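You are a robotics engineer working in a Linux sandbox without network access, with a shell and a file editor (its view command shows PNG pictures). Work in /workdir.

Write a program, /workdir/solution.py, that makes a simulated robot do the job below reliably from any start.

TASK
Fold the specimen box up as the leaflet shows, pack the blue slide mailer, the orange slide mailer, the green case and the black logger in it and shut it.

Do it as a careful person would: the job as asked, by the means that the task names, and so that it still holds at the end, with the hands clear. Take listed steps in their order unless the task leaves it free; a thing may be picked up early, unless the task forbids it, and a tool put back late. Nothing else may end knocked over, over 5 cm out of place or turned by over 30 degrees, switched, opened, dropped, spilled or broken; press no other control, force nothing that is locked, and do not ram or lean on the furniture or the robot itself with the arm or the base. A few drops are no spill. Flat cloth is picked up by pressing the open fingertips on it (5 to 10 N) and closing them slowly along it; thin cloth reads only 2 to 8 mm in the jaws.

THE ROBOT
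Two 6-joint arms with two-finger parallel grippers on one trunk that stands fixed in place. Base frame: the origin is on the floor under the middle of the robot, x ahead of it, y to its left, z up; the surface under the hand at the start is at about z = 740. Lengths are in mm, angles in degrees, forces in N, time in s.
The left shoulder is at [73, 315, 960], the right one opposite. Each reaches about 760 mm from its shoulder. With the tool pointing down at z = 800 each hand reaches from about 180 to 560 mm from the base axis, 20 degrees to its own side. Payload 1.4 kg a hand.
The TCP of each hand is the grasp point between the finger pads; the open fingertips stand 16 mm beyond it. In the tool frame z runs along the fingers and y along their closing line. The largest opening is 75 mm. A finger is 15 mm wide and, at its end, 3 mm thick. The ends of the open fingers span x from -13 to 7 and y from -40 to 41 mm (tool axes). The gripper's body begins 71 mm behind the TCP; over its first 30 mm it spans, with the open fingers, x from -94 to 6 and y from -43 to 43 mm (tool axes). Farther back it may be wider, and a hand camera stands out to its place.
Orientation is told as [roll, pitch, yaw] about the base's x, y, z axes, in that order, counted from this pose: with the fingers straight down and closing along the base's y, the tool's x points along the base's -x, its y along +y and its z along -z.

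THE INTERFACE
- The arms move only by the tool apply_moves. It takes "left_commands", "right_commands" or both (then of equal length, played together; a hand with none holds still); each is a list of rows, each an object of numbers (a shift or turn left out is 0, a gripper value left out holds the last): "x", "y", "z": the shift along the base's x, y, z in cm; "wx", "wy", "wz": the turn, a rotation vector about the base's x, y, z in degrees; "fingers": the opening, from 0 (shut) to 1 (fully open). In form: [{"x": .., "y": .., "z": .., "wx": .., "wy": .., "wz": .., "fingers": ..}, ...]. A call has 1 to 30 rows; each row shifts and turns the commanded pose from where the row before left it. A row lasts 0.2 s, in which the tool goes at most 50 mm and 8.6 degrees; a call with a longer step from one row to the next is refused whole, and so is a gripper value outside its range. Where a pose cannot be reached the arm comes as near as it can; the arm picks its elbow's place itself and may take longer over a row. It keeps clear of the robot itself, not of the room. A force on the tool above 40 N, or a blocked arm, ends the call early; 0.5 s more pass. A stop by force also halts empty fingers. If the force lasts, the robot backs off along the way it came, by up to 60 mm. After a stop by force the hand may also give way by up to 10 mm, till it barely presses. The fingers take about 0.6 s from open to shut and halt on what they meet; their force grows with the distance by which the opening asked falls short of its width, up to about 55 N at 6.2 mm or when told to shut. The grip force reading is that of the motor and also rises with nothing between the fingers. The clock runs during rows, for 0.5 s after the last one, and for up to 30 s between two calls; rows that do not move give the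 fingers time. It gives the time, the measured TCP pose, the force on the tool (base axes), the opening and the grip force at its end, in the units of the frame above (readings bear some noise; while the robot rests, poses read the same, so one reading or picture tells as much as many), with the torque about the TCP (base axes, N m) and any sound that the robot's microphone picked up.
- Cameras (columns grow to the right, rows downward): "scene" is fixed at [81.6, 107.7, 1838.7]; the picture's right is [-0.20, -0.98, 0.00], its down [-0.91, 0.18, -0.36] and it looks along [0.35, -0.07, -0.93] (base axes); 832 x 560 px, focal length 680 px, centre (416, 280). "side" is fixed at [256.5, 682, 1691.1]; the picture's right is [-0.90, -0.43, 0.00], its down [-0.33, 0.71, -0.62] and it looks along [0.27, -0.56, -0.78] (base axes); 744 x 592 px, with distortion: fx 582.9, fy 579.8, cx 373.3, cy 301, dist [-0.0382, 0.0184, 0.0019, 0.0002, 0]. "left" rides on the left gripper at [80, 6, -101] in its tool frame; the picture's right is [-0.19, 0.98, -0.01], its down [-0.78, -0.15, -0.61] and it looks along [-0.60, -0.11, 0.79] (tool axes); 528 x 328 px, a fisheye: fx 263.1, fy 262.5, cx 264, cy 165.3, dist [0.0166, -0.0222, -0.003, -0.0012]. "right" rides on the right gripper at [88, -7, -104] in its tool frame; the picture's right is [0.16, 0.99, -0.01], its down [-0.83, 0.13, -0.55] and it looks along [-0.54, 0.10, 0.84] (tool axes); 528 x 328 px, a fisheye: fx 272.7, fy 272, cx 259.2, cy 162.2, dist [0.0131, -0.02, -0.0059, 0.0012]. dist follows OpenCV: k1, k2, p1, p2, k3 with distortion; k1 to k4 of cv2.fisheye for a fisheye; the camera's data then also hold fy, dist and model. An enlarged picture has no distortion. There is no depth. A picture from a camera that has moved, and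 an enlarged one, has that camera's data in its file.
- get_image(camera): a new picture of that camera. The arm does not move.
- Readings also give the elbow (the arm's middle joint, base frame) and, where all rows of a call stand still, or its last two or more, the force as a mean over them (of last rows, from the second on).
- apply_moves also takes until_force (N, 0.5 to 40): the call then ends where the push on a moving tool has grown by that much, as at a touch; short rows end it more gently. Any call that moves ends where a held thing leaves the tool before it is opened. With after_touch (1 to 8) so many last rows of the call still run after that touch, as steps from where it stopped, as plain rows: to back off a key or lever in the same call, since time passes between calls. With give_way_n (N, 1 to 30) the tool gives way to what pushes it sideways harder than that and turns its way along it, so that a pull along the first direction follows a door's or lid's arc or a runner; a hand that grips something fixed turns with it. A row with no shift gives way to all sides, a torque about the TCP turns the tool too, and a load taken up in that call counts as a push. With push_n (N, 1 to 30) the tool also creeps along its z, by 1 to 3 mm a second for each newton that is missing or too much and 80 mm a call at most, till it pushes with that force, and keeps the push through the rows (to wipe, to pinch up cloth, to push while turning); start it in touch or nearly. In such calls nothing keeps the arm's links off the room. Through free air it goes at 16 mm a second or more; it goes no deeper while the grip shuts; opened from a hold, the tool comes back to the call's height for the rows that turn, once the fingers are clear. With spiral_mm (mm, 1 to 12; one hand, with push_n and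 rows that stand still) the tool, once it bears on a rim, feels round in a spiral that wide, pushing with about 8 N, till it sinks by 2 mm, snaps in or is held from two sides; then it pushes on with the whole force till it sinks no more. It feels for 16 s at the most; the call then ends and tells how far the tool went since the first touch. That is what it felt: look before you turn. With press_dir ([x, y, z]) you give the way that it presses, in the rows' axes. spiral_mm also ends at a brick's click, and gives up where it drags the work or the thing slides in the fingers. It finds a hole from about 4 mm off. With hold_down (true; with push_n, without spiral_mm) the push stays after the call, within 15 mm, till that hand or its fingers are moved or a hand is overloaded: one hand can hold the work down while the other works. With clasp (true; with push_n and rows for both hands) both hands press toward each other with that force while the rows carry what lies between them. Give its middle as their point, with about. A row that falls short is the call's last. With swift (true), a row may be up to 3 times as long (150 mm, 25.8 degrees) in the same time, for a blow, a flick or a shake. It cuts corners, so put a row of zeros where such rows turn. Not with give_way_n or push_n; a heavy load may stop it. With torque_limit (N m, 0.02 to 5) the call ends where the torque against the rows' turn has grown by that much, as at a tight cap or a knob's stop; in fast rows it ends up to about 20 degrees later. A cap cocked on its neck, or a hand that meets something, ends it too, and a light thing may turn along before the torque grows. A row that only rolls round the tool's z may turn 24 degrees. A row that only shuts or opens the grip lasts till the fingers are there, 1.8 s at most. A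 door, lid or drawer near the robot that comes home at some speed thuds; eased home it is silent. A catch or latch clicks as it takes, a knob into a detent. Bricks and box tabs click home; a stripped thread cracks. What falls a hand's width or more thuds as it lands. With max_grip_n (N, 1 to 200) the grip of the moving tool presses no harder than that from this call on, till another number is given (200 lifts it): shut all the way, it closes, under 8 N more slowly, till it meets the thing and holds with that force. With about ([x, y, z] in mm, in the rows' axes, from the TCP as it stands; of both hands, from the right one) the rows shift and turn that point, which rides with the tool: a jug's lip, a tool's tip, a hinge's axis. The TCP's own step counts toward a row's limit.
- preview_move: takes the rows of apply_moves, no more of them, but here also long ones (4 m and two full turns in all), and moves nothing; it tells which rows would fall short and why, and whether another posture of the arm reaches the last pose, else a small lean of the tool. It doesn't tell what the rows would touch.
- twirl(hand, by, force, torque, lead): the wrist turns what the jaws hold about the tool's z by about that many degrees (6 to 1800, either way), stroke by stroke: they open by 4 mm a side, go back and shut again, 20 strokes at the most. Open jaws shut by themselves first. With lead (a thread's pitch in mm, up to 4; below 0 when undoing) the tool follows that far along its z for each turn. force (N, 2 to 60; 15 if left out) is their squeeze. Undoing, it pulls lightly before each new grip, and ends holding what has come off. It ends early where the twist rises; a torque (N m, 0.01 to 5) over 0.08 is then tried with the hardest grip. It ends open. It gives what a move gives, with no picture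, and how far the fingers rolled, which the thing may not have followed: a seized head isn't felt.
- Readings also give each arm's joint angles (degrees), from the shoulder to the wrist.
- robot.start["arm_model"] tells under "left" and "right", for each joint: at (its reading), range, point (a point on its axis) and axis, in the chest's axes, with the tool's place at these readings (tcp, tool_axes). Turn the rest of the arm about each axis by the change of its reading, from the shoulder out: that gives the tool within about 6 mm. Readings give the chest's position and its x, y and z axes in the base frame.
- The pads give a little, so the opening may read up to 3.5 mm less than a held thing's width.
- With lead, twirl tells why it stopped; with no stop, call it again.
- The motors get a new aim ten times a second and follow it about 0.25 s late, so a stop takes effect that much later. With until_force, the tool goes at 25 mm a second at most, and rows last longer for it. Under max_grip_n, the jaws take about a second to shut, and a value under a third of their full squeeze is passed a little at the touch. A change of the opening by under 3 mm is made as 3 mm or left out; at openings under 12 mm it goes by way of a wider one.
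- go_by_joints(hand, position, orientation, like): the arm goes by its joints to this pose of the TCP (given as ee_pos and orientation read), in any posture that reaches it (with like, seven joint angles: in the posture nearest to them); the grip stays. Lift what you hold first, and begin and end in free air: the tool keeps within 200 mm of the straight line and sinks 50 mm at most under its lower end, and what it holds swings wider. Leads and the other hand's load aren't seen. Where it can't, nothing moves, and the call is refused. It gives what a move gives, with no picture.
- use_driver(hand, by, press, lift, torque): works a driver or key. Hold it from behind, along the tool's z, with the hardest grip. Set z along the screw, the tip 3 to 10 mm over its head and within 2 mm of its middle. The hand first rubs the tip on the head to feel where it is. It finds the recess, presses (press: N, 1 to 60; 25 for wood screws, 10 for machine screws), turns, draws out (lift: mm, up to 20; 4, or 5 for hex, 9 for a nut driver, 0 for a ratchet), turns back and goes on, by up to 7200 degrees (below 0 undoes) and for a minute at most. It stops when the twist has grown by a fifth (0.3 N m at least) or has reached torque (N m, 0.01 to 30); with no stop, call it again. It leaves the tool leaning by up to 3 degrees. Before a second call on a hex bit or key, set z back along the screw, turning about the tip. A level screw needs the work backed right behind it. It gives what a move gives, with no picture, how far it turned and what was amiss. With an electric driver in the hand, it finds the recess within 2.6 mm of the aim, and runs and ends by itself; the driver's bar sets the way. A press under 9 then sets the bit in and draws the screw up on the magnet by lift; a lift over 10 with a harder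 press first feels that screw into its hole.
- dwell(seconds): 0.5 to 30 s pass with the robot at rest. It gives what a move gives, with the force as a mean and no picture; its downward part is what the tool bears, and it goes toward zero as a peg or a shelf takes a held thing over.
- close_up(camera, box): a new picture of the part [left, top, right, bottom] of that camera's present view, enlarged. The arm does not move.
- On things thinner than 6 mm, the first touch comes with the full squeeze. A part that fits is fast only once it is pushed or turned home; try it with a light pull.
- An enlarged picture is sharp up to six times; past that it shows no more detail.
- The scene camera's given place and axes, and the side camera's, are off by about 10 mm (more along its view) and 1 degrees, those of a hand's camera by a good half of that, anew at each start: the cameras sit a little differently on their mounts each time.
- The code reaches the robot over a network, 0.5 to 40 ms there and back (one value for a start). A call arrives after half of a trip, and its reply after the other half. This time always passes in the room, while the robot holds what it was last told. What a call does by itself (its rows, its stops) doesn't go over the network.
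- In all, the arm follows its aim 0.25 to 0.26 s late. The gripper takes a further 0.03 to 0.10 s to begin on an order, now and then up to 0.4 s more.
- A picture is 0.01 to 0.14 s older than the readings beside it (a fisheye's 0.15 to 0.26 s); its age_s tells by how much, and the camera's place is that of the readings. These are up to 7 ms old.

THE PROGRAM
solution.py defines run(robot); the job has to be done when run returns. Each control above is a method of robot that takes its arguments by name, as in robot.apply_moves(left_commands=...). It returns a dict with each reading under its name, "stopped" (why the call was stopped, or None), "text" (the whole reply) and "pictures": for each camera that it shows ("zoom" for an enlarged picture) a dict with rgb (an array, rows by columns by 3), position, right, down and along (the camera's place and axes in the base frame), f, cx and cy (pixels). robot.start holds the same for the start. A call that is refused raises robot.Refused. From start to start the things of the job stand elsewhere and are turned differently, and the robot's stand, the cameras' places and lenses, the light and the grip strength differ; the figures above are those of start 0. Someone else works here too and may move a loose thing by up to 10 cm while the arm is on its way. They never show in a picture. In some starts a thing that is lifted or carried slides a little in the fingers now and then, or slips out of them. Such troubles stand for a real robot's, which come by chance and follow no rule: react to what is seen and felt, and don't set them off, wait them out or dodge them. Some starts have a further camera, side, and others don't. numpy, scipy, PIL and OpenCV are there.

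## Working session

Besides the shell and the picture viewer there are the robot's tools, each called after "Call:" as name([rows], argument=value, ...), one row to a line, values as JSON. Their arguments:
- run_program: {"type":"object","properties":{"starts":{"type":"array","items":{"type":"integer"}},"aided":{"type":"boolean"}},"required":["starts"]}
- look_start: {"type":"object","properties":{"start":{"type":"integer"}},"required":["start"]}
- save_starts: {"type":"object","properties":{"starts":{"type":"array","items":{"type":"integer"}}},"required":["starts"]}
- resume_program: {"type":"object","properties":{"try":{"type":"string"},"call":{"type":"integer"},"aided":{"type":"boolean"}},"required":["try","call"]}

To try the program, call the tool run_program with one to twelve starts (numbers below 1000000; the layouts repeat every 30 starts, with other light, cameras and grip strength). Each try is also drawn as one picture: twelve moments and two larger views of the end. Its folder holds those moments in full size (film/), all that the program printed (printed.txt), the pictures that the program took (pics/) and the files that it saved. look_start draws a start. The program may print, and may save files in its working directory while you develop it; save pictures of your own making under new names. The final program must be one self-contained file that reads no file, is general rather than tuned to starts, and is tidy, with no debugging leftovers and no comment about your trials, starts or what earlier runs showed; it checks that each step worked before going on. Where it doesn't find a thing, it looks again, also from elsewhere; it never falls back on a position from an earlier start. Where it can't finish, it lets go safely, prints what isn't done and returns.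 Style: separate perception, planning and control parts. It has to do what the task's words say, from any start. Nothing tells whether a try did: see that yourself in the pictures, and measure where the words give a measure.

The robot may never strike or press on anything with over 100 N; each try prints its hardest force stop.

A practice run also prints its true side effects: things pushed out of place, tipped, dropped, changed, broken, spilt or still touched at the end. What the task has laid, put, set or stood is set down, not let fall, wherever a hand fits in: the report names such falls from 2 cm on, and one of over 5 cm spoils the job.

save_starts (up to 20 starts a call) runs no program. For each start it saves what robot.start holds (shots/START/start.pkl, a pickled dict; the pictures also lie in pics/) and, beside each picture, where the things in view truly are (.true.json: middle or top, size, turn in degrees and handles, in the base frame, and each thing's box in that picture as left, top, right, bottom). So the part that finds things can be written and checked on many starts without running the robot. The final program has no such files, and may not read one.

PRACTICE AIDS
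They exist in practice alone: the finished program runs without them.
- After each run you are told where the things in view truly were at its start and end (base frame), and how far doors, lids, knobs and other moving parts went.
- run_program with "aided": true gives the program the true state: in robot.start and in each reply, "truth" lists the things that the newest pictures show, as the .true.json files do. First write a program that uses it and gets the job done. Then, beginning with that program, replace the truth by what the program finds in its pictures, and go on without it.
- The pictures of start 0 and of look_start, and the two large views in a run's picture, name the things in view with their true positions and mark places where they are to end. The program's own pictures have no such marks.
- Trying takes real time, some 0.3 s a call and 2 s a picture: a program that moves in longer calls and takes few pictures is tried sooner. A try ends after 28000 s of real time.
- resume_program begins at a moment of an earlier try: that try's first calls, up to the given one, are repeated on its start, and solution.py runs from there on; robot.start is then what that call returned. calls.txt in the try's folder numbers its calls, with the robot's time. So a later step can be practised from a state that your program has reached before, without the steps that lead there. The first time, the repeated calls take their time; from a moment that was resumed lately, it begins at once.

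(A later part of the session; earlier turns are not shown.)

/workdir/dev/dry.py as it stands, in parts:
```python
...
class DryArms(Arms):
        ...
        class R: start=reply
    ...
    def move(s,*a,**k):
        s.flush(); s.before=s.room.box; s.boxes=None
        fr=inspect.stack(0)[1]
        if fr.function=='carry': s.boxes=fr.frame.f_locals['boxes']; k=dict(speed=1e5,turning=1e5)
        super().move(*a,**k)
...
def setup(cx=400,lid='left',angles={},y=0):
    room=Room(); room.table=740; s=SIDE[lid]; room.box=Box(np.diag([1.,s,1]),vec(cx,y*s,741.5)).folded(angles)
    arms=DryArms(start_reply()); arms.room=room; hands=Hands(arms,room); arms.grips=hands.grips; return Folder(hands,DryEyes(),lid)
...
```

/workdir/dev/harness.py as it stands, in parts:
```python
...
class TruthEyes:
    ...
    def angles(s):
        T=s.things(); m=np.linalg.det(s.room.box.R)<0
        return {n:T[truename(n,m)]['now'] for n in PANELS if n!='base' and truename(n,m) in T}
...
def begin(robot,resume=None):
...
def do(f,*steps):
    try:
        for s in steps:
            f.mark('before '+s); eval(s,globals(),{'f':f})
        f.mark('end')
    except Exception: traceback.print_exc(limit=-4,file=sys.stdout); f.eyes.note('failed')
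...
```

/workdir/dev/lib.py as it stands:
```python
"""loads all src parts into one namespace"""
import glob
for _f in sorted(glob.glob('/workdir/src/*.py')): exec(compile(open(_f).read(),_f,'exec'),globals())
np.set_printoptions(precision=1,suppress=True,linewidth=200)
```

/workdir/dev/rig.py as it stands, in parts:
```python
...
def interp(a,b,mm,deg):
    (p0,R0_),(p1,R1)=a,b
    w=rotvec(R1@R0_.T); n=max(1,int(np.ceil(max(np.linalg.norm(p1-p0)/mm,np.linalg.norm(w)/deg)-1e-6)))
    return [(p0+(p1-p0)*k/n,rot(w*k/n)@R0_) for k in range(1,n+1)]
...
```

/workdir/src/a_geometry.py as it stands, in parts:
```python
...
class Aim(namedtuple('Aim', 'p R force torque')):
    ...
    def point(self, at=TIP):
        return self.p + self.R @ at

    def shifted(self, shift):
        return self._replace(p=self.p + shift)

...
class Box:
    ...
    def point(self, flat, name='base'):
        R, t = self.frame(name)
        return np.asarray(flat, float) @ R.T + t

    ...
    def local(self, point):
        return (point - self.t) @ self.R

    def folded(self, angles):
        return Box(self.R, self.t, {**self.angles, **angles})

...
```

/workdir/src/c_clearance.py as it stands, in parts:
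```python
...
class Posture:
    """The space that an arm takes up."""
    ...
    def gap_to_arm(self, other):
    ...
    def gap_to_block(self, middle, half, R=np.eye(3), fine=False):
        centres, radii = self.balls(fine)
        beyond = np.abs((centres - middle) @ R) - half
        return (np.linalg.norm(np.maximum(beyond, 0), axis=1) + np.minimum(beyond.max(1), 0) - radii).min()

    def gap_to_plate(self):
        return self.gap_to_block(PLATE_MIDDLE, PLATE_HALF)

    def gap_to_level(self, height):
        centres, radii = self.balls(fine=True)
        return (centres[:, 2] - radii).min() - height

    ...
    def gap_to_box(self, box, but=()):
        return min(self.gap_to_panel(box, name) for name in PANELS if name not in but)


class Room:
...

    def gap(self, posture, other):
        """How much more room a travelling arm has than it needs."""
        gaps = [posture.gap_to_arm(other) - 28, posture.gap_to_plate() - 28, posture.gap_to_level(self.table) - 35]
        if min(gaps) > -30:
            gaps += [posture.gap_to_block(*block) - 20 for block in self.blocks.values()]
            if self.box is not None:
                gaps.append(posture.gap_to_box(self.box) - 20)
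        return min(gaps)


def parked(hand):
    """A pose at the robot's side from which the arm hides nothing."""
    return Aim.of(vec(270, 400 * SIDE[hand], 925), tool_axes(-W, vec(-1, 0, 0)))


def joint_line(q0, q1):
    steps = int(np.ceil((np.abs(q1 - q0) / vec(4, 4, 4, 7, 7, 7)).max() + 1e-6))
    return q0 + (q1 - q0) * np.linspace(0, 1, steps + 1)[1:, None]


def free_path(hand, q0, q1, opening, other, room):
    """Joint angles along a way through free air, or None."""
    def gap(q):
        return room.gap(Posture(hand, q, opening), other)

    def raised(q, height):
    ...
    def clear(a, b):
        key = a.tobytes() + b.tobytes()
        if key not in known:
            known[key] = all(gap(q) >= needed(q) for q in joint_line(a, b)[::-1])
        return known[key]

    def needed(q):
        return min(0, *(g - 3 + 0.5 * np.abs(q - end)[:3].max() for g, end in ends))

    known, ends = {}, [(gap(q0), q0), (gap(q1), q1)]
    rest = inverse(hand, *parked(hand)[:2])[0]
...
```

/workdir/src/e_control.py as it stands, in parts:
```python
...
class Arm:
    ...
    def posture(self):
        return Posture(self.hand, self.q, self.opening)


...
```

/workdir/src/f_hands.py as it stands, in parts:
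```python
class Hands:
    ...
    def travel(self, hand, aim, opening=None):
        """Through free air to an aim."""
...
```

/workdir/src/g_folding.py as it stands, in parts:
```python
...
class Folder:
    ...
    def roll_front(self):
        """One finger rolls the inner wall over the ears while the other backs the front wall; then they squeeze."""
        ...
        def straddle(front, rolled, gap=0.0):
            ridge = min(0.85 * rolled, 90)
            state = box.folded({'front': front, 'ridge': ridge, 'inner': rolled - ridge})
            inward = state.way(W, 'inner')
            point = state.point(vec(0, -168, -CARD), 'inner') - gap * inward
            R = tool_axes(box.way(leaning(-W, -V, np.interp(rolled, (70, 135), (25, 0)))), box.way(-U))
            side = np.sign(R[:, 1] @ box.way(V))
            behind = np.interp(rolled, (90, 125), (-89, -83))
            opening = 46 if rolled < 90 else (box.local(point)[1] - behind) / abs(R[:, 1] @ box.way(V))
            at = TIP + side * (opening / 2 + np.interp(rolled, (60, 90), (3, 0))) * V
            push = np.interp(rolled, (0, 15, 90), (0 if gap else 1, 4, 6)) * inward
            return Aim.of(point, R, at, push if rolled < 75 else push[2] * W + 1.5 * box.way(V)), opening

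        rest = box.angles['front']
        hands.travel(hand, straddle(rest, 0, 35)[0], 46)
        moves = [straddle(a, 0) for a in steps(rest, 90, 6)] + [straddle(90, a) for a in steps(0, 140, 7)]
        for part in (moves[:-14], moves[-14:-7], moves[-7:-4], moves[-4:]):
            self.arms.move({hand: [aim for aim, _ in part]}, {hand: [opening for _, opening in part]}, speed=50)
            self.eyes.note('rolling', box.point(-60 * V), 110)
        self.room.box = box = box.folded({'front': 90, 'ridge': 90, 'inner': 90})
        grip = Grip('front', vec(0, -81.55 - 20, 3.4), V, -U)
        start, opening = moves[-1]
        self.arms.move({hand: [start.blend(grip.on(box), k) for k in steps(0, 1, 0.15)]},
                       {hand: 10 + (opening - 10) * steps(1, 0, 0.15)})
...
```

```bash
cd /workdir; dev/o
```

```text
== before f.raise_blank(): call 10
[16|39s|p1] lift: box[419, -1, 789] y-2.0 t31 back=9 fs=31 ns=5 |l e[5 3 0] F[-1 -2 1] g65.0 |r e[-5 -7 -3] F[-3 -1 22] g0.0
[18|42s|p2] lift: box[442, -2, 815] y-2.0 t53 back=22 fs=53 ns=11 |l e[-6 7 -1] F[-5 2 2] g30.6 |r e[-5 -7 -3] F[-2 -1 23] g0.0
[21|59s|p3] pinched: box[442, -2, 815] y-2.0 t54 back=22 fs=53 ns=28 |l e[9 4 -2] F[-3 -1 1] g2.2 |r e[-5 -7 -3] F[-1 0 20] g0.0
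== before f.fold_near_wall(): call 21
[27|72s|p4] down: box[405, -6, 742] y22.0 t1 back=6 fs=27 ns=78 nbe=-2 |l e[7 -3 6] F[0 0 0] g2.2
[29|75s|p5] over: box[394, -2, 744] y22.0 t1 back=4 fs=27 ns=142 nfe=-8 nbe=-9 |l e[6 -4 15] F[0 1 4] g3.2
[34|111s|p6] near: box[400, -9, 742] y0.0 t1 back=4 fs=27 ns=88 nfe=-8 nbe=-8 |l e[4 -5 5] F[-1 -1 1] g2.2
== before f.fold_far_wall(): call 34
[42|128s|p7] far pinched: box[392, 2, 742] y0.0 t1 back=3 fs=85 fbe=-2 ns=86 nfe=-8 |r e[0 2 2] F[1 -1 0] g3.2
[44|131s|p8] over: box[396, 6, 744] y2.0 t2 back=3 fs=144 ffe=-12 fbe=-13 ns=86 nfe=-8 nbe=-8 |r e[1 5 9] F[-2 0 5] g3.2
[50|168s|p9] far: box[395, 1, 741] y-1.0 t0 back=4 fs=88 ffe=-13 fbe=-13 ns=86 nfe=-8 nbe=-8 |r e[1 -2 0] F[0 1 -1] g30.0
== before f.fold_ears('front'): call 50
[61|211s|p10] ear done: box[399, 0, 742] y1.0 t0 ns=82 nfe=89 |l e[-4 0 -2] F[-1 1 8] g0.0 |r e[2 -2 0] F[-2 -2 1] g20.0
[70|243s|p11] ear done: box[399, 0, 741] y1.0 t0 fs=87 ffe=90 nfe=89 |l e[-4 0 -2] F[0 1 9] g0.0 |r e[2 -1 1] F[0 0 0] g20.0
== before f.fold_ears('back'): call 71
[82|287s|p12] ear done: box[399, 0, 741] y1.0 t0 ffe=90 fbe=-13 ns=87 nfe=89 nbe=89 |l e[1 1 0] F[0 0 0] g20.0 |r e[-6 -3 -1] F[-1 -1 11] g0.0
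[91|320s|p13] ear done: box[399, 0, 742] y1.0 t0 fs=87 ffe=90 fbe=90 nfe=89 nbe=89 |l e[0 0 -1] F[0 -1 -1] g20.0 |r e[-6 -3 -1] F[0 -1 11] g0.0
== before f.raise_front(): call 92
[99|338s|p14] pitched: box[400, 7, 776] y1.0 t20 back=17 lid=3 fs=87 ffe=90 fbe=90 ns=90 nfe=89 nbe=89 |l e[2 1 1] F[0 -2 2] g2.0
[103|344s|p15] inner pinched: box[402, 4, 774] y0.0 t20 front=16 ridge=7 inner=6 back=18 ffe=90 fbe=90 ns=87 nfe=89 nbe=89 |l e[4 0 2] F[-1 1 3] g2.0 |r e[0 -2 -9] F[-1 0 -1] g2.0
[106|348s|p16] front up: box[399, 3, 744] y1.0 t1 front=79 ridge=7 inner=6 fs=87 ffe=90 fbe=90 ns=87 nfe=89 nbe=89 |l e[2 1 1] F[0 2 0] g2.0 |r e[-1 -6 0] F[-2 -2 0] g2.0
== before f.roll_front(): call 113
[118|377s|p17] rolling: box[399, 1, 741] y0.0 t0 front=71 ridge=2 fs=87 ffe=90 fbe=90 ns=86 nfe=89 nbe=89 |l e[-4 8 -1] F[-1 1 21] g0.0 |r e[0 4 -4] F[2 -2 1] g46.2
[120|379s|p18] rolling: box[399, 1, 741] y0.0 t0 front=68 ridge=3 inner=2 fs=87 ffe=90 fbe=90 ns=86 nfe=89 nbe=89 |l e[-4 8 -1] F[0 1 21] g0.0 |r e[-5 -7 -14] F[-1 -1 0] g46.0
[122|381s|p19] rolling: box[399, 1, 741] y0.0 t0 front=76 ridge=2 inner=2 fs=87 ffe=90 fbe=90 ns=86 nfe=89 nbe=89 |l e[-4 8 -1] F[-1 1 21] g0.0 |r e[-4 -7 -10] F[0 -2 2] g37.4
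[124|382s|p20] rolling: box[399, 1, 741] y0.0 t0 front=86 fs=87 ffe=90 fbe=90 ns=86 nfe=89 nbe=89 |l e[-4 8 -1] F[0 2 22] g0.0 |r e[-4 -3 -2] F[-1 -2 1] g27.4
[126|384s|p21] rolled: box[399, 1, 741] y0.0 t0 front=84 ridge=2 fs=87 ffe=90 fbe=90 ns=86 nfe=89 nbe=89 |l e[-4 8 -1] F[-1 1 22] g0.0 |r e[-2 -8 8] F[-2 -1 8] g11.2
[128|386s|p22] squeezed: box[399, 1, 741] y0.0 t0 front=91 fs=87 ffe=96 fbe=90 ns=86 nfe=94 nbe=89 |l e[-4 8 -1] F[-1 2 22] g0.0 |r e[-2 -5 8] F[-1 0 5] g2.2
== before f.crease_wing('near'): call 129
[131|391s|p23] rolled: box[409, 6, 763] y-1.0 t13 front=89 back=5 fs=87 ffe=95 fbe=90 ns=86 nfe=94 nbe=89 |l e[4 0 0] F[0 -1 -1] g0.0 |r e[4 1 7] F[-1 -1 2] g2.0
[136|404s|p24] wing pinched: box[410, 8, 765] y-1.0 t14 front=91 lid=-4 fs=86 ffe=95 ns=86 nfe=94 nbe=89 nw=24 |l e[-5 5 -3] F[-1 0 -2] g8.0 |r e[3 2 8] F[-1 0 1] g2.0
[138|409s|p25] wing: box[393, 12, 790] y-1.0 t37 front=86 ffe=95 ns=86 nfe=94 nw=130 |l e[-7 0 0] F[-3 1 0] g6.8 |r e[-12 5 -2] F[-2 0 2] g2.0
[145|461s|p26] wing done: box[408, 12, 742] y0.0 t1 front=88 fs=86 ffe=95 ns=86 nfe=94 nbe=89 nw=78 |l e[3 0 0] F[1 0 -2] g30.0 |r e[6 4 9] F[0 0 1] g2.0
== before f.crease_wing('far'): call 145
[147|463s|p27] rolled: box[387, 14, 792] y2.0 t41 front=85 ffe=95 ns=86 nfe=94 nw=78 |l e[3 0 0] F[0 0 0] g30.0 |r e[-13 5 -4] F[-4 1 5] g2.0
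[151|471s|p28] wing pinched: box[387, 14, 792] y2.0 t41 front=85 fs=86 ffe=95 fbe=90 ns=86 nfe=94 |l e[0 1 -1] F[0 0 0] g0.0 |r e[-13 5 -4] F[-1 1 2] g2.0
[153|475s|p29] wing: box[407, 10, 742] y-1.0 t0 front=88 ffe=95 ns=86 nfe=94 |l e[0 -1 0] F[0 0 1] g0.0 |r e[4 3 9] F[0 -1 1] g2.0
[160|527s|p30] wing done: box[406, 10, 742] y-1.0 t0 front=89 fs=86 ffe=95 fbe=90 ns=86 nfe=94 |l e[2 -3 -1] F[0 0 -1] g30.0 |r e[3 3 9] F[0 -1 2] g2.0
== end: call 160
```

View /workdir/runs/023_start0/film.png

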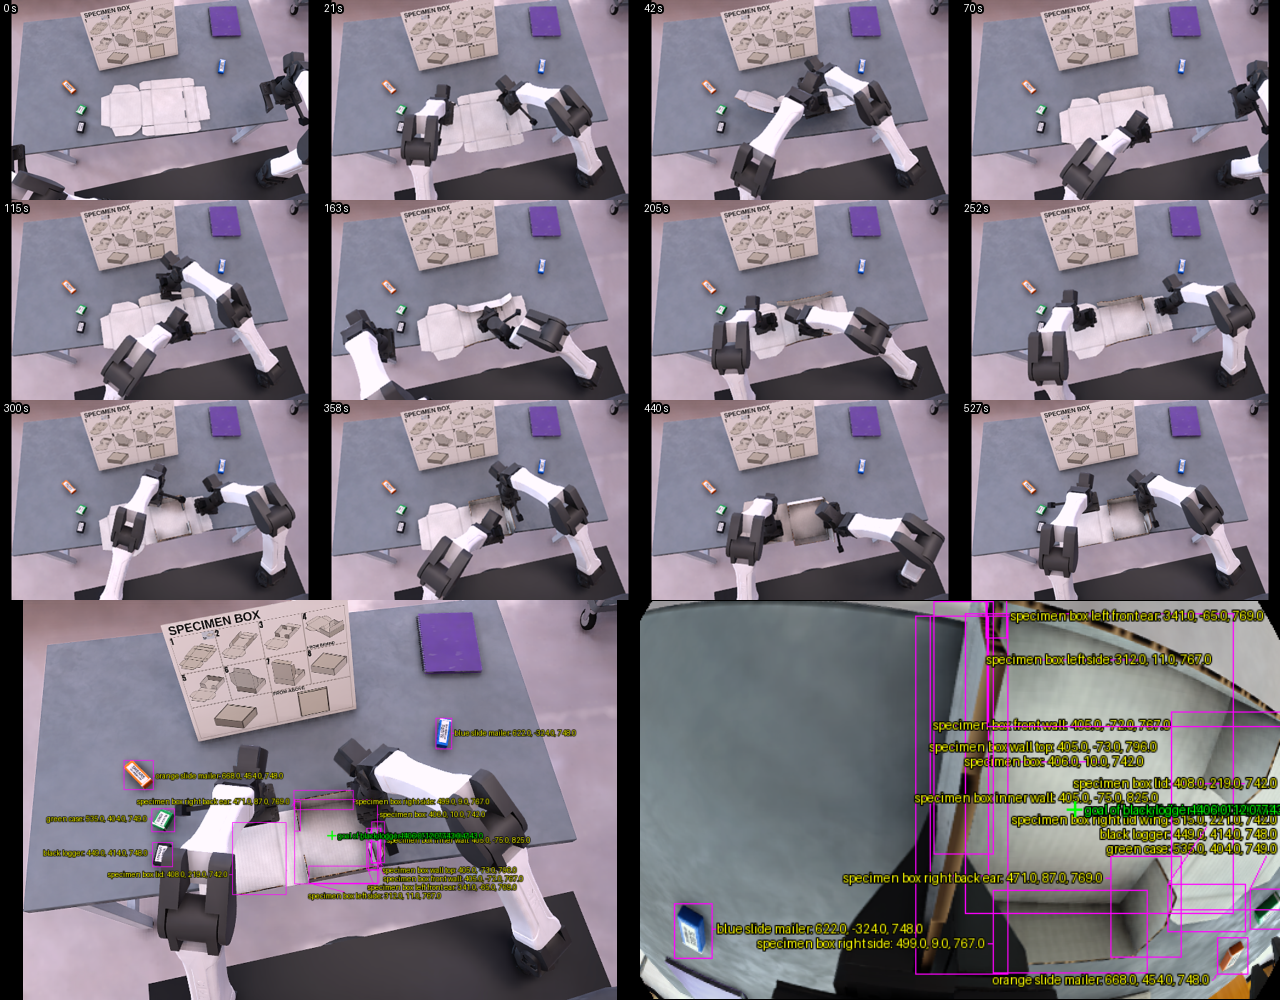

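```bash
cd /workdir; dev/m 023 3 520 16 17 18 19 20 21; python3 - <<'E'
import pickle,sys
sys.path.insert(0,'dev')
from harness import *
import harness
H=pickle.load(open('runs/023_start0/hist.pkl','rb'))
for k,v in H.items():
    st=pickle.loads(v); print(k, st['n'], {n:round(a) for n,a in st['room']['box'].angles.items() if abs(a)>1})
E
```

```text
0.0 0 {}
22.6 10 {}
59.3 21 {'far side': 55, 'near side': 27}
111.4 34 {'far side': 27, 'near side': 88}
168.3 50 {'back': 4, 'lid': -1, 'far side': 88, 'near side': 88, 'near front ear': -8, 'near back ear': -8}
245.4 71 {'far side': 87, 'far front ear': 90, 'far back ear': -13, 'far wing': 1, 'near side': 82, 'near front ear': 89, 'near back ear': -8}
322.1 92 {'far side': 87, 'far front ear': 90, 'far back ear': 90, 'far wing': 1, 'near side': 87, 'near front ear': 89, 'near back ear': 89}
365.6 113 {'front': 47, 'far side': 87, 'far front ear': 90, 'far back ear': 90, 'far wing': 1, 'near side': 87, 'near front ear': 89, 'near back ear': 89}
389.0 129 {'front': 90, 'ridge': 90, 'inner': 90, 'far side': 90, 'far front ear': 90, 'far back ear': 90, 'far wing': 1, 'near side': 90, 'near front ear': 89, 'near back ear': 89}
460.9 145 {'front': 90, 'ridge': 90, 'inner': 90, 'far side': 90, 'far front ear': 90, 'far back ear': 90, 'far wing': 1, 'near side': 90, 'near front ear': 89, 'near back ear': 89, 'near wing': 92}
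527.4 160 {'front': 90, 'ridge': 90, 'inner': 90, 'far side': 90, 'far front ear': 90, 'far back ear': 90, 'far wing': 92, 'near side': 90, 'near front ear': 89, 'near back ear': 89, 'near wing': 92}
```

View /workdir/pics/m.png

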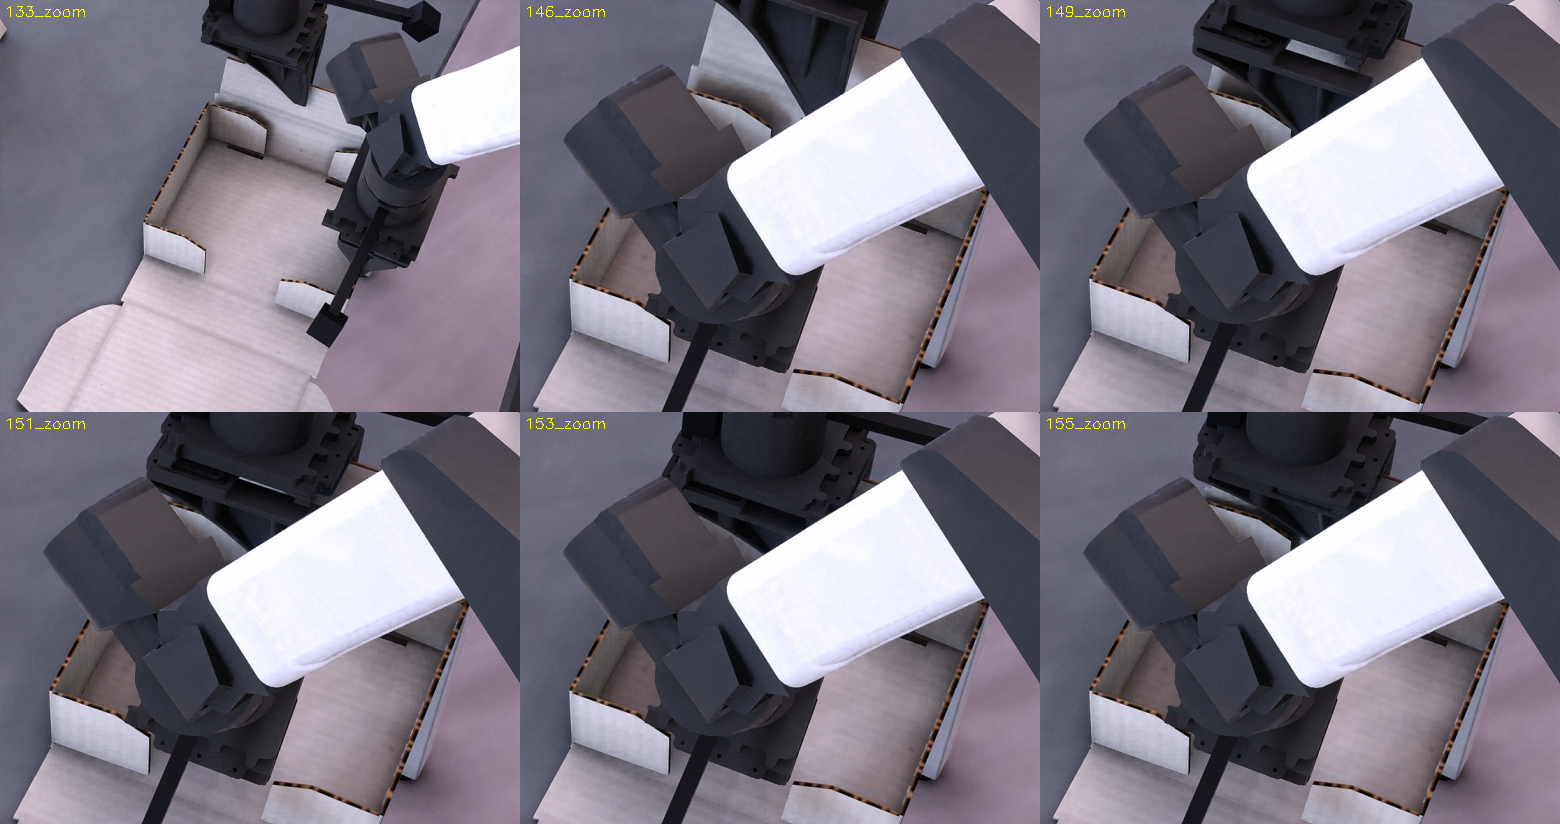

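```bash
cd /workdir; cat dev/dry.py dev/d1.py; sed -n 108,122p runs/023_start0/calls.txt | cut -c1-200
```

```text
from lib import *
import pickle, inspect
def start_reply(s=0):
    return pickle.load(open(f'/workdir/shots/{s}/start.pkl','rb'))
def boxblend(a,b,k):
    if a is b: return a
    w=turn_of(b.R@a.R.T); R=rot(w)
    if np.linalg.norm(w)<3: t=a.t+k*(b.t-a.t)
    else:
        ax=unit(w); d=b.t-R@a.t; dp=d-ax*(ax@d); c=np.linalg.lstsq(np.eye(3)-R,dp,rcond=1e-6)[0]; t=c+rot(k*w)@(a.t-c)+k*ax*(ax@d)
    return Box(rot(k*w)@a.R,t,{n:a.angles[n]+k*(b.angles[n]-a.angles[n]) for n in PANELS})
CN=['upper','elbow','fore','cuff','j5','j5b','cyl','body','body','stalk','cam']+['fing','fing','crank']*2
def pair(P):
    k=np.linspace(0,1,9)[:,None]; A,B=[p.ends[:,None,0]+(p.ends[:,None,1]-p.ends[:,None,0])*k for p in (P['left'],P['right'])]
    d=np.linalg.norm(A[:,None,:,None]-B[None,:,None,:],axis=-1).min((2,3))-CAPSULE_RADIUS[:,None]-CAPSULE_RADIUS
    i,j=np.unravel_index(d.argmin(),d.shape); return CN[i]+'/'+CN[j]
class DryArms(Arms):
    """kinematic check only"""
    def __init__(s,reply):
        class R: start=reply
        super().__init__(R); s.trace=[]; s.frames=[]; s.time=0
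    def call(s,c,**k): s.time+=k.get('seconds',0); return s.reply
    def where(s,h): return s.aim(h)
    def width(s,h): return max(s.arm[h].opening,2)
    def _add_rows(s,rows,aims):
        s.time+=.2
        for h,a in aims.items():
            arm=s.arm[h]; arm.q,room=inverse(h,a.p,a.R); arm.aim=a; arm.room=room
        s.trace.append({h:(a.q,a.opening,getattr(a,'room',99)) for h,a in s.arm.items()})
    def move(s,*a,**k):
        s.flush(); s.before=s.room.box; s.boxes=None
        fr=inspect.stack(0)[1]
        if fr.function=='carry': s.boxes=fr.frame.f_locals['boxes']; k=dict(speed=1e5,turning=1e5)
        super().move(*a,**k)
    def _send(s,rows,o):
        f=[x for x in inspect.stack(0)[2:] if x.function not in('move','grip','<lambda>','<module>')]; s.time+=.8
        s.tag='<'.join(f'{x.function}:{x.lineno}' for x in f[:3]); s.hands=list(rows)
        s.trace.append({h:(a.q,a.opening,getattr(a,'room',99)) for h,a in s.arm.items()})
    def flush(s):
        T=s.trace; s.trace=[]
        if not T: return
        m={}
        def low(k,v,x=''):
            if v<m.get(k,(1e9,))[0]: m[k]=(v,x)
        for i,t in enumerate(T):
            if i%2 and i<len(T)-1: continue
            b=s.boxes[min(i,len(s.boxes)-1)] if s.boxes else boxblend(s.before,s.room.box,min(1,(i+1)/max(1,len(T)-1))); P={h:Posture(h,q,o) for h,(q,o,_) in t.items()}
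            g=P['left'].gap_to_arm(P['right'])-25; low('arms',g,pair(P) if g<0 else '')
            for h in HANDS:
                if h in s.hands:
                    low(h[0]+' room',t[h][2]-9,str(t[h][0].round())); low(h[0]+' plate',P[h].gap_to_plate()-25)
                    c,r=P[h].balls(True); low(h[0]+' table',(c[:,2]-r)[r>0].min()-s.room.table-8)
                c,r=P[h].balls(True); far=np.r_[np.ones((r>0).sum(),bool),np.tile(FINGER_SKIN[:,2]<-25,2)]
                for n in PANELS:
                    lo,hi=PANELS[n].outline.min(0),PANELS[n].outline.max(0); mid=b.point([*(lo+hi)/2,0],n)
                    be=np.abs((c-mid)@b.frame(n)[0])-vec(*(hi-lo)/2,CARD); d=np.linalg.norm(np.maximum(be,0),axis=1)+np.minimum(be.max(1),0)-r
                    low(f'{h[0]} {n}',d[far].min()-3,'body' if r[far][d[far].argmin()]>0 else 'fing')
        bad={k:v for k,v in m.items() if v[0]<0 and not(v[1]=='fing' and v[0]<-3.5 and any(k[2:]==g.panel for g in s.grips.values()))}
        s.frames.append((s.tag,T[-1],s.room.box))
        if bad: print(len(s.frames)-1,s.tag,'|',', '.join(f'{k} {v[0]:.0f} {v[1]}' for k,v in bad.items()))
class DryEyes:
    def __getattr__(s,n): return lambda *a,**k: None
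def setup(cx=400,lid='left',angles={},y=0):
    room=Room(); room.table=740; s=SIDE[lid]; room.box=Box(np.diag([1.,s,1]),vec(cx,y*s,741.5)).folded(angles)
    arms=DryArms(start_reply()); arms.room=room; hands=Hands(arms,room); arms.grips=hands.grips; return Folder(hands,DryEyes(),lid)
def draw(frames,path='/workdir/pics/m.png',cols=4,S=0.62):
    ims=[]
    for tag,t,b in frames:
        im=np.full((660,430,3),255,np.uint8)
        for k,f in enumerate((lambda P:np.stack([215-P[...,1]*S,330-(P[...,0]-130)*S],-1),lambda P:np.stack([215-P[...,1]*S,650-(P[...,2]-730)*S],-1))):
            for h,col in(('left',(200,120,0)),('right',(0,120,220))):
                P=Posture(h,*t[h][:2]); ov=im.copy()
                for e,r in list(zip(P.ends,CAPSULE_RADIUS))[2:FINGERS_FROM]: a,c=f(e).astype(int); cv2.line(ov,tuple(a),tuple(c),col,int(2*r*S))
                for g in np.split(P.fingers,2): cv2.fillConvexPoly(ov,cv2.convexHull(f(g).astype(np.int32)),(40,40,40))
                im=cv2.addWeighted(im,.6,ov,.4,0)
            for n,p in PANELS.items(): cv2.polylines(im,[f(b.point(np.c_[p.outline,np.zeros(len(p.outline))],n)).astype(np.int32)],True,(0,130,0),1,cv2.LINE_AA)
        cv2.line(im,(0,311),(430,311),(0,0,255),1); cv2.putText(im,tag,(4,12),0,.45,(0,0,0)); ims.append(im)
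    while len(ims)%cols: ims.append(0*im+255)
    cv2.imwrite(path,np.vstack([np.hstack(ims[i:i+cols]) for i in range(0,len(ims),cols)]))
from dry import *
import sys,traceback
a=sys.argv[1]
A={'0':{},'1':{'near side':80,'far side':81,**{n:90 for n in PANELS if 'ear' in n.split()}}}[a[0]]
f=setup(395,'left',A)
try:
    if a[0]=='0': f.raise_blank(); f.fold_near_wall(); f.fold_far_wall(); f.fold_ears('front'); f.fold_ears('back')
    else: f.raise_front(); f.roll_front(); f.crease_wing('near'); f.crease_wing('far')
except Trouble: traceback.print_exc(limit=-3)
f.arms.flush(); print('time',f.arms.time,len(f.arms.frames))
if len(sys.argv)>2: draw([f.arms.frames[int(i)] for i in sys.argv[2:]])
108 357.9 s dwell
109 360.3 s apply_moves
110 361.6 s apply_moves
111 363.0 s apply_moves
112 364.3 s apply_moves
113 365.6 s apply_moves
114 368.0 s apply_moves
115 371.0 s apply_moves
116 372.3 s apply_moves
117 376.7 s apply_moves
118 376.7 s close_up
119 378.9 s apply_moves
120 378.9 s close_up
121 380.7 s apply_moves
122 380.8 s close_up
```

```bash
cd /workdir; cat > dev/t2.py <<'E'
from dry import *
import harness
H=pickle.load(open('/workdir/runs/023_start0/hist.pkl','rb')); st=pickle.loads(H[365.6])
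f=setup(395,'left',{}); f.room.__dict__.update(st['room'])
for h in HANDS: f.arms.arm[h].__dict__.update(st[h])
f.room.box=f.room.box.folded({'front':42})
tr=[]
orig=f.arms._add_rows
def spy(rows,aims):
    orig(rows,aims)
    if 'right' in aims:
        a=aims['right']; b=f.room.box; o=f.arms.arm['right'].opening
        print(b.local(a.point(TIP+o/2*V)).round(), b.local(a.point(TIP-o/2*V)).round(), (a.R[:,2]@b.R).round(2), round(o))
f.arms._add_rows=spy
f.roll_front()
print(f.room.box.folded({'front':42,'ridge':0,'inner':0}).point(vec(0,-190,0),'inner')-f.room.box.t)
E
cd dev; python3 t2.py
```

```text
[  10. -155.   79.] [  10. -192.   52.] [-0.   0.6 -0.8] 46
[   5. -163.   53.] [   5. -203.   30.] [-0.   0.5 -0.9] 46
[  -0. -173.   29.] [  -0. -215.   10.] [-0.   0.4 -0.9] 46
[  -0. -167.   36.] [  -0. -209.   17.] [-0.   0.4 -0.9] 46
[  -0. -161.   42.] [  -0. -203.   23.] [-0.   0.4 -0.9] 46
[  -0. -155.   49.] [  -0. -197.   30.] [-0.   0.4 -0.9] 46
[  -0. -149.   55.] [  -0. -191.   36.] [-0.   0.4 -0.9] 46
[  -0. -143.   62.] [  -0. -185.   43.] [-0.   0.4 -0.9] 46
[  -0. -136.   68.] [  -0. -178.   48.] [-0.   0.4 -0.9] 46
[  -0. -129.   73.] [  -0. -170.   53.] [-0.   0.4 -0.9] 46
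[  -0. -121.   77.] [  -0. -162.   58.] [-0.   0.4 -0.9] 46
[  -0. -112.   80.] [  -0. -154.   61.] [-0.   0.4 -0.9] 46
[  -0. -104.   83.] [  -0. -145.   64.] [-0.   0.4 -0.9] 46
[ -0. -95.  85.] [  -0. -136.   65.] [-0.   0.4 -0.9] 46
[ -0. -86.  85.] [  -0. -127.   66.] [-0.   0.4 -0.9] 46
[ -0. -82.  85.] [  -0. -123.   66.] [-0.   0.4 -0.9] 46
[ -0. -77.  85.] [  -0. -119.   65.] [-0.   0.4 -0.9] 46
[ -0. -73.  83.] [  -0. -115.   64.] [-0.   0.4 -0.9] 46
[ -0. -69.  82.] [  -0. -111.   63.] [-0.   0.4 -0.9] 46
[ -0. -66.  80.] [  -0. -107.   61.] [-0.   0.4 -0.9] 46
[ -0. -62.  78.] [  -0. -104.   58.] [-0.   0.4 -0.9] 46
[ -0. -59.  75.] [  -0. -101.   55.] [-0.   0.4 -0.9] 46
[ -0. -56.  72.] [ -0. -98.  52.] [-0.   0.4 -0.9] 46
[ -0. -54.  68.] [ -0. -95.  49.] [-0.   0.4 -0.9] 46
[ -0. -51.  65.] [ -0. -93.  45.] [-0.   0.4 -0.9] 46
[ -0. -49.  61.] [ -0. -92.  44.] [-0.   0.4 -0.9] 46
[ -0. -47.  57.] [ -0. -91.  42.] [-0.   0.3 -0.9] 46
[ -0. -46.  54.] [ -0. -89.  41.] [-0.   0.3 -1. ] 44
[ -0. -46.  49.] [ -0. -88.  39.] [-0.   0.2 -1. ] 43
[ -0. -47.  45.] [ -0. -86.  37.] [-0.   0.2 -1. ] 41
[ -0. -48.  42.] [ -0. -85.  36.] [-0.   0.1 -1. ] 38
[ -0. -49.  38.] [ -0. -84.  35.] [-0.   0.1 -1. ] 35
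[ -0. -51.  35.] [ -0. -83.  34.] [-0.   0.1 -1. ] 32
[ -0. -53.  33.] [ -0. -83.  32.] [-0.  0. -1.] 30
[ -0. -55.  30.] [ -0. -83.  30.] [-0. -0. -1.] 28
6 roll_front:158 | r inner -10 body
[ -0. -58.  29.] [ -0. -83.  29.] [-0. -0. -1.] 25
[ -0. -60.  27.] [ -0. -83.  27.] [-0. -0. -1.] 23
[ -0. -63.  26.] [ -0. -83.  26.] [-0. -0. -1.] 20
[ -0. -65.  24.] [ -0. -83.  24.] [-0. -0. -1.] 18
[ -0. -68.  23.] [ -0. -83.  23.] [-0. -0. -1.] 15
[ -0. -71.  21.] [ -0. -83.  21.] [-0. -0. -1.] 13
[ -0. -73.  20.] [ -0. -83.  20.] [-0. -0. -1.] 10
[   0.  -162.5   71.7]
```

```bash
cd /workdir; python3 - <<'E'
p='src/c_clearance.py'; s=open(p).read()
a=s.index('    def gap(self, posture, other):'); b=s.index('def parked')
s=s[:a]+'''    def gaps(self, posture, other):
        """For each obstacle, how much more room a travelling arm has than it needs."""
        gaps = [posture.gap_to_arm(other) - 28, posture.gap_to_plate() - 28, posture.gap_to_level(self.table) - 35]
        gaps += [posture.gap_to_block(*block) - 20 for block in self.blocks.values()]
        if self.box is not None:
            gaps.append(posture.gap_to_box(self.box) - 20)
        return np.array(gaps)


'''+s[b:]
s=s.replace('''    def gap(q):
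        return room.gap(Posture(hand, q, opening), other)
''','''    def gaps(q):
        return room.gaps(Posture(hand, q, opening), other)
''')
s=s.replace('''            known[key] = all(gap(q) >= needed(q) for q in joint_line(a, b)[::-1])''','''            known[key] = all((gaps(q) >= needed(q)).all() for q in joint_line(a, b, 0.6)[::-1])''')
s=s.replace('''        return min(0, *(g - 3 + 0.5 * np.abs(q - end)[:3].max() for g, end in ends))

    known, ends = {}, [(gap(q0), q0), (gap(q1), q1)]''','''        return np.minimum(0, np.minimum(*(g - 3 + 0.5 * np.abs(q - end)[:3].max() for g, end in ends)))

    known, ends = {}, [(gaps(q0), q0), (gaps(q1), q1)]''')
s=s.replace('''def joint_line(q0, q1):
    steps = int(np.ceil((np.abs(q1 - q0) / vec(4, 4, 4, 7, 7, 7)).max() + 1e-6))
    return q0 + (q1 - q0) * np.linspace(0, 1, steps + 1)[1:, None]''','''def joint_line(q0, q1, stride=1.0):
    count = int(np.ceil((np.abs(q1 - q0) / vec(4, 4, 4, 7, 7, 7)).max() / stride + 1e-6))
    return q0 + (q1 - q0) * np.linspace(0, 1, count + 1)[1:, None]''')
open(p,'w').write(s)
p='src/g_folding.py'; s=open(p).read()
s=s.replace('''        hands.travel(hand, straddle(rest, 0, 35)[0], 46)
''','''        behind = straddle(rest, 0, 18)[0]
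        outside = behind.shifted(-35 * box.way(V))
        hands.travel(hand, outside.shifted(40 * W), 46)
        self.arms.move({hand: [outside, behind]})
''')
s=s.replace("            behind = np.interp(rolled, (90, 125), (-89, -83))\n            opening = 46 if rolled < 90 else (box.local(point)[1] - behind)","            backing = np.interp(rolled, (90, 125), (-89, -83))\n            opening = 46 if rolled < 90 else (box.local(point)[1] - backing)")
open(p,'w').write(s)
E
cd dev; python3 t2.py | head -20; cd ..; cat > solution.py <<'E'
import sys; sys.path.insert(0,'/workdir/dev')
from harness import *
def run(robot):
    f=begin(robot,'023'); f.eyes.shots=('scene',)
    n=f.eyes.note
    def note(*a,**k): n(*a,**k); f.eyes.spy.get_image(camera='right')
    f.eyes.note=note
    do(f,"f.roll_front()")
E
```

```text
[  10. -163.   97.] [  10. -200.   70.] [ 0.   0.6 -0.8] 46
[   5. -179.   89.] [   5. -219.   65.] [ 0.   0.5 -0.9] 46
[   0. -196.   82.] [   0. -238.   63.] [ 0.   0.4 -0.9] 46
[  -0. -196.   62.] [  -0. -238.   43.] [ 0.   0.4 -0.9] 46
[  -0. -197.   42.] [  -0. -238.   23.] [ 0.   0.4 -0.9] 46
[  -0. -179.   42.] [  -0. -221.   23.] [ 0.   0.4 -0.9] 46
[  -0. -162.   42.] [  -0. -203.   23.] [ 0.   0.4 -0.9] 46
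[  -0. -155.   49.] [  -0. -197.   29.] [ 0.   0.4 -0.9] 46
[  -0. -149.   55.] [  -0. -191.   36.] [ 0.   0.4 -0.9] 46
[  -0. -143.   62.] [  -0. -185.   43.] [ 0.   0.4 -0.9] 46
[  -0. -136.   68.] [  -0. -178.   48.] [ 0.   0.4 -0.9] 46
[  -0. -129.   73.] [  -0. -170.   53.] [ 0.   0.4 -0.9] 46
[  -0. -121.   77.] [  -0. -162.   58.] [ 0.   0.4 -0.9] 46
[  -0. -112.   80.] [  -0. -154.   61.] [ 0.   0.4 -0.9] 46
[  -0. -104.   83.] [  -0. -145.   64.] [ 0.   0.4 -0.9] 46
[ -0. -95.  85.] [  -0. -136.   65.] [ 0.   0.4 -0.9] 46
[ -0. -86.  85.] [  -0. -127.   66.] [ 0.   0.4 -0.9] 46
[ -0. -82.  85.] [  -0. -123.   66.] [ 0.   0.4 -0.9] 46
[ -0. -77.  85.] [  -0. -119.   65.] [ 0.   0.4 -0.9] 46
[ -0. -73.  83.] [  -0. -115.   64.] [ 0.   0.4 -0.9] 46
```

Call:
resume_program(try="023_start0", call=113, aided=true)

```text
start 0: the program ran to its end; ended at 390 s after 23 calls; force stops 0; side effects: referral front is still touched; referral inner is still touched; picture: runs/024_start0/film.png
truly, at the start (base frame, mm): specimen box middle [473.0, -13.0, 741.0], turned -7.0 degrees; blue slide mailer middle [622.0, -324.0, 748.0], turned -24.0 degrees; specimen box inside top [473.0, -11.0, 743.0], turned -7.0 degrees; orange slide mailer middle [668.0, 454.0, 748.0], turned -146.0 degrees; green case middle [535.0, 404.0, 749.0], turned 144.0 degrees; black logger middle [449.0, 414.0, 748.0], turned -19.0 degrees; specimen box inner wall middle [453.0, -176.0, 741.0], turned to -0.0 degrees (shut 90.0, open 0.0); specimen box wall top middle [456.0, -148.0, 741.0], turned to -0.0 degrees (shut 90.0, open 0.0); specimen box left front ear middle [344.0, -105.0, 741.0], turned to -0.0 degrees (shut 90.0, open 0.0); specimen box front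 wall middle [460.0, -119.0, 741.0], turned to -0.0 degrees (shut 90.0, open 0.0); specimen box right front ear middle [576.0, -133.0, 741.0], turned to -0.0 degrees (shut 90.0, open 0.0)
truly, at the end (base frame, mm): specimen box middle [399.0, 1.0, 741.0], turned 0.0 degrees; blue slide mailer middle [622.0, -324.0, 748.0], turned -24.0 degrees; specimen box inside top [399.0, 2.0, 743.0], turned 0.0 degrees; orange slide mailer middle [668.0, 454.0, 748.0], turned -146.0 degrees; green case middle [535.0, 404.0, 749.0], turned 144.0 degrees; black logger middle [449.0, 414.0, 748.0], turned -19.0 degrees; specimen box wall top middle [399.0, -77.0, 792.0], turned to 97.6 degrees (shut 90.0, open 0.0); specimen box front wall middle [399.0, -81.0, 767.0], turned to 90.0 degrees (shut 90.0, open 0.0); specimen box inner wall middle [399.0, -65.0, 768.0], turned to 60.0 degrees (shut 90.0, open 0.0); specimen box right front ear middle [461.0, -77.0, 767.0], turned to 90.9 degrees (shut 90.0, open 0.0); specimen box left front ear middle [337.0, -77.0, 767.0], turned to 90.6 degrees (shut 90.0, open 0.0); specimen box right back ear middle [461.0, 79.0, 767.0], turned to 90.0 degrees (shut 90.0, open 0.0); specimen box left back ear middle [336.0, 79.0, 767.0], turned to 89.4 degrees (shut 90.0, open 0.0); specimen box back wall middle [399.0, 108.0, 742.0], turned to 0.6 degrees (shut 90.0, open 0.0); specimen box right side middle [490.0, 1.0, 767.0], turned to 90.6 degrees (shut 90.0, open 0.0); specimen box left side middle [307.0, 1.0, 767.0], turned to 90.6 degrees (shut 90.0, open 0.0)
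truly, parts that move: specimen box inner wall turns from 90 (shut) to 0 (open) degrees: -0 at the start, -0 to 60.2 on the way, 60 at the end; specimen box wall top turns from 90 (shut) to 0 (open) degrees: -0 at the start, -0.1 to 98 on the way, 97.6 at the end; specimen box left front ear turns from 90 (shut) to 0 (open) degrees: -0 at the start, -19.2 to 156.4 on the way, 90.6 at the end; specimen box front wall turns from 90 (shut) to 0 (open) degrees: -0 at the start, -3.7 to 90.7 on the way, 90 at the end; specimen box right front ear turns from 90 (shut) to 0 (open) degrees: -0 at the start, -27.1 to 158.1 on the way, 90.9 at the end; specimen box lid turns from 90 (shut) to 0 (open) degrees: 0 at the start, -1.5 to 6.7 on the way, 2.8 at the end; specimen box back wall turns from 90 (shut) to 0 (open) degrees: -0 at the start, -8.7 to 22.1 on the way, 0.6 at the end; specimen box lid flap turns from 90 (shut) to 0 (open) degrees: 0 at the start, 0 to 0.5 on the way, 0.5 at the end
```

```bash
cd /workdir; dev/o
```

```text
== before f.roll_front(): call 113
[119|378s|p1] rolling: box[399, 1, 741] y0.0 t0 front=91 ridge=24 inner=12 fs=87 ffe=95 fbe=90 ns=86 nfe=94 nbe=89 |l e[-3 8 -1] F[0 0 22] g0.0 |r e[-1 0 0] F[-1 -4 3] g45.8
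[122|380s|p3] rolling: box[399, 1, 741] y0.0 t0 front=91 ridge=77 inner=12 fs=87 ffe=96 fbe=90 ns=87 nfe=96 nbe=89 |l e[-3 8 -1] F[-1 1 21] g0.0 |r e[-1 -2 -3] F[-1 -3 5] g46.0
[125|382s|p5] rolling: box[399, 1, 741] y0.0 t0 front=91 ridge=82 inner=14 fs=88 ffe=97 fbe=90 ns=88 nfe=97 nbe=89 |l e[-3 8 -1] F[-2 1 22] g0.0 |r e[0 1 5] F[-1 -2 6] g37.8
[128|383s|p7] rolling: box[399, 1, 741] y0.0 t0 front=91 ridge=96 inner=14 fs=90 ffe=94 fbe=90 ns=90 nfe=94 nbe=89 |l e[-3 8 -1] F[-1 1 22] g0.0 |r e[0 2 11] F[-1 -3 8] g29.0
[131|386s|p9] rolled: box[399, 1, 741] y0.0 t0 front=90 ridge=98 inner=56 fs=91 ffe=92 fbe=90 ns=91 nfe=92 nbe=89 |l e[-3 8 -1] F[0 2 22] g0.0 |r e[1 0 21] F[0 -1 11] g12.0
[134|387s|p11] squeezed: box[399, 1, 741] y0.0 t0 front=90 ridge=97 inner=60 fs=91 ffe=91 fbe=90 ns=91 nfe=91 nbe=89 |l e[-3 8 -1] F[-1 1 22] g0.0 |r e[1 0 21] F[-1 -2 11] g11.2
== end: call 136
```

```bash
cd /workdir; dev/m 024 3 520 4 6 8 10 12 11
```

```text
(no output)
```

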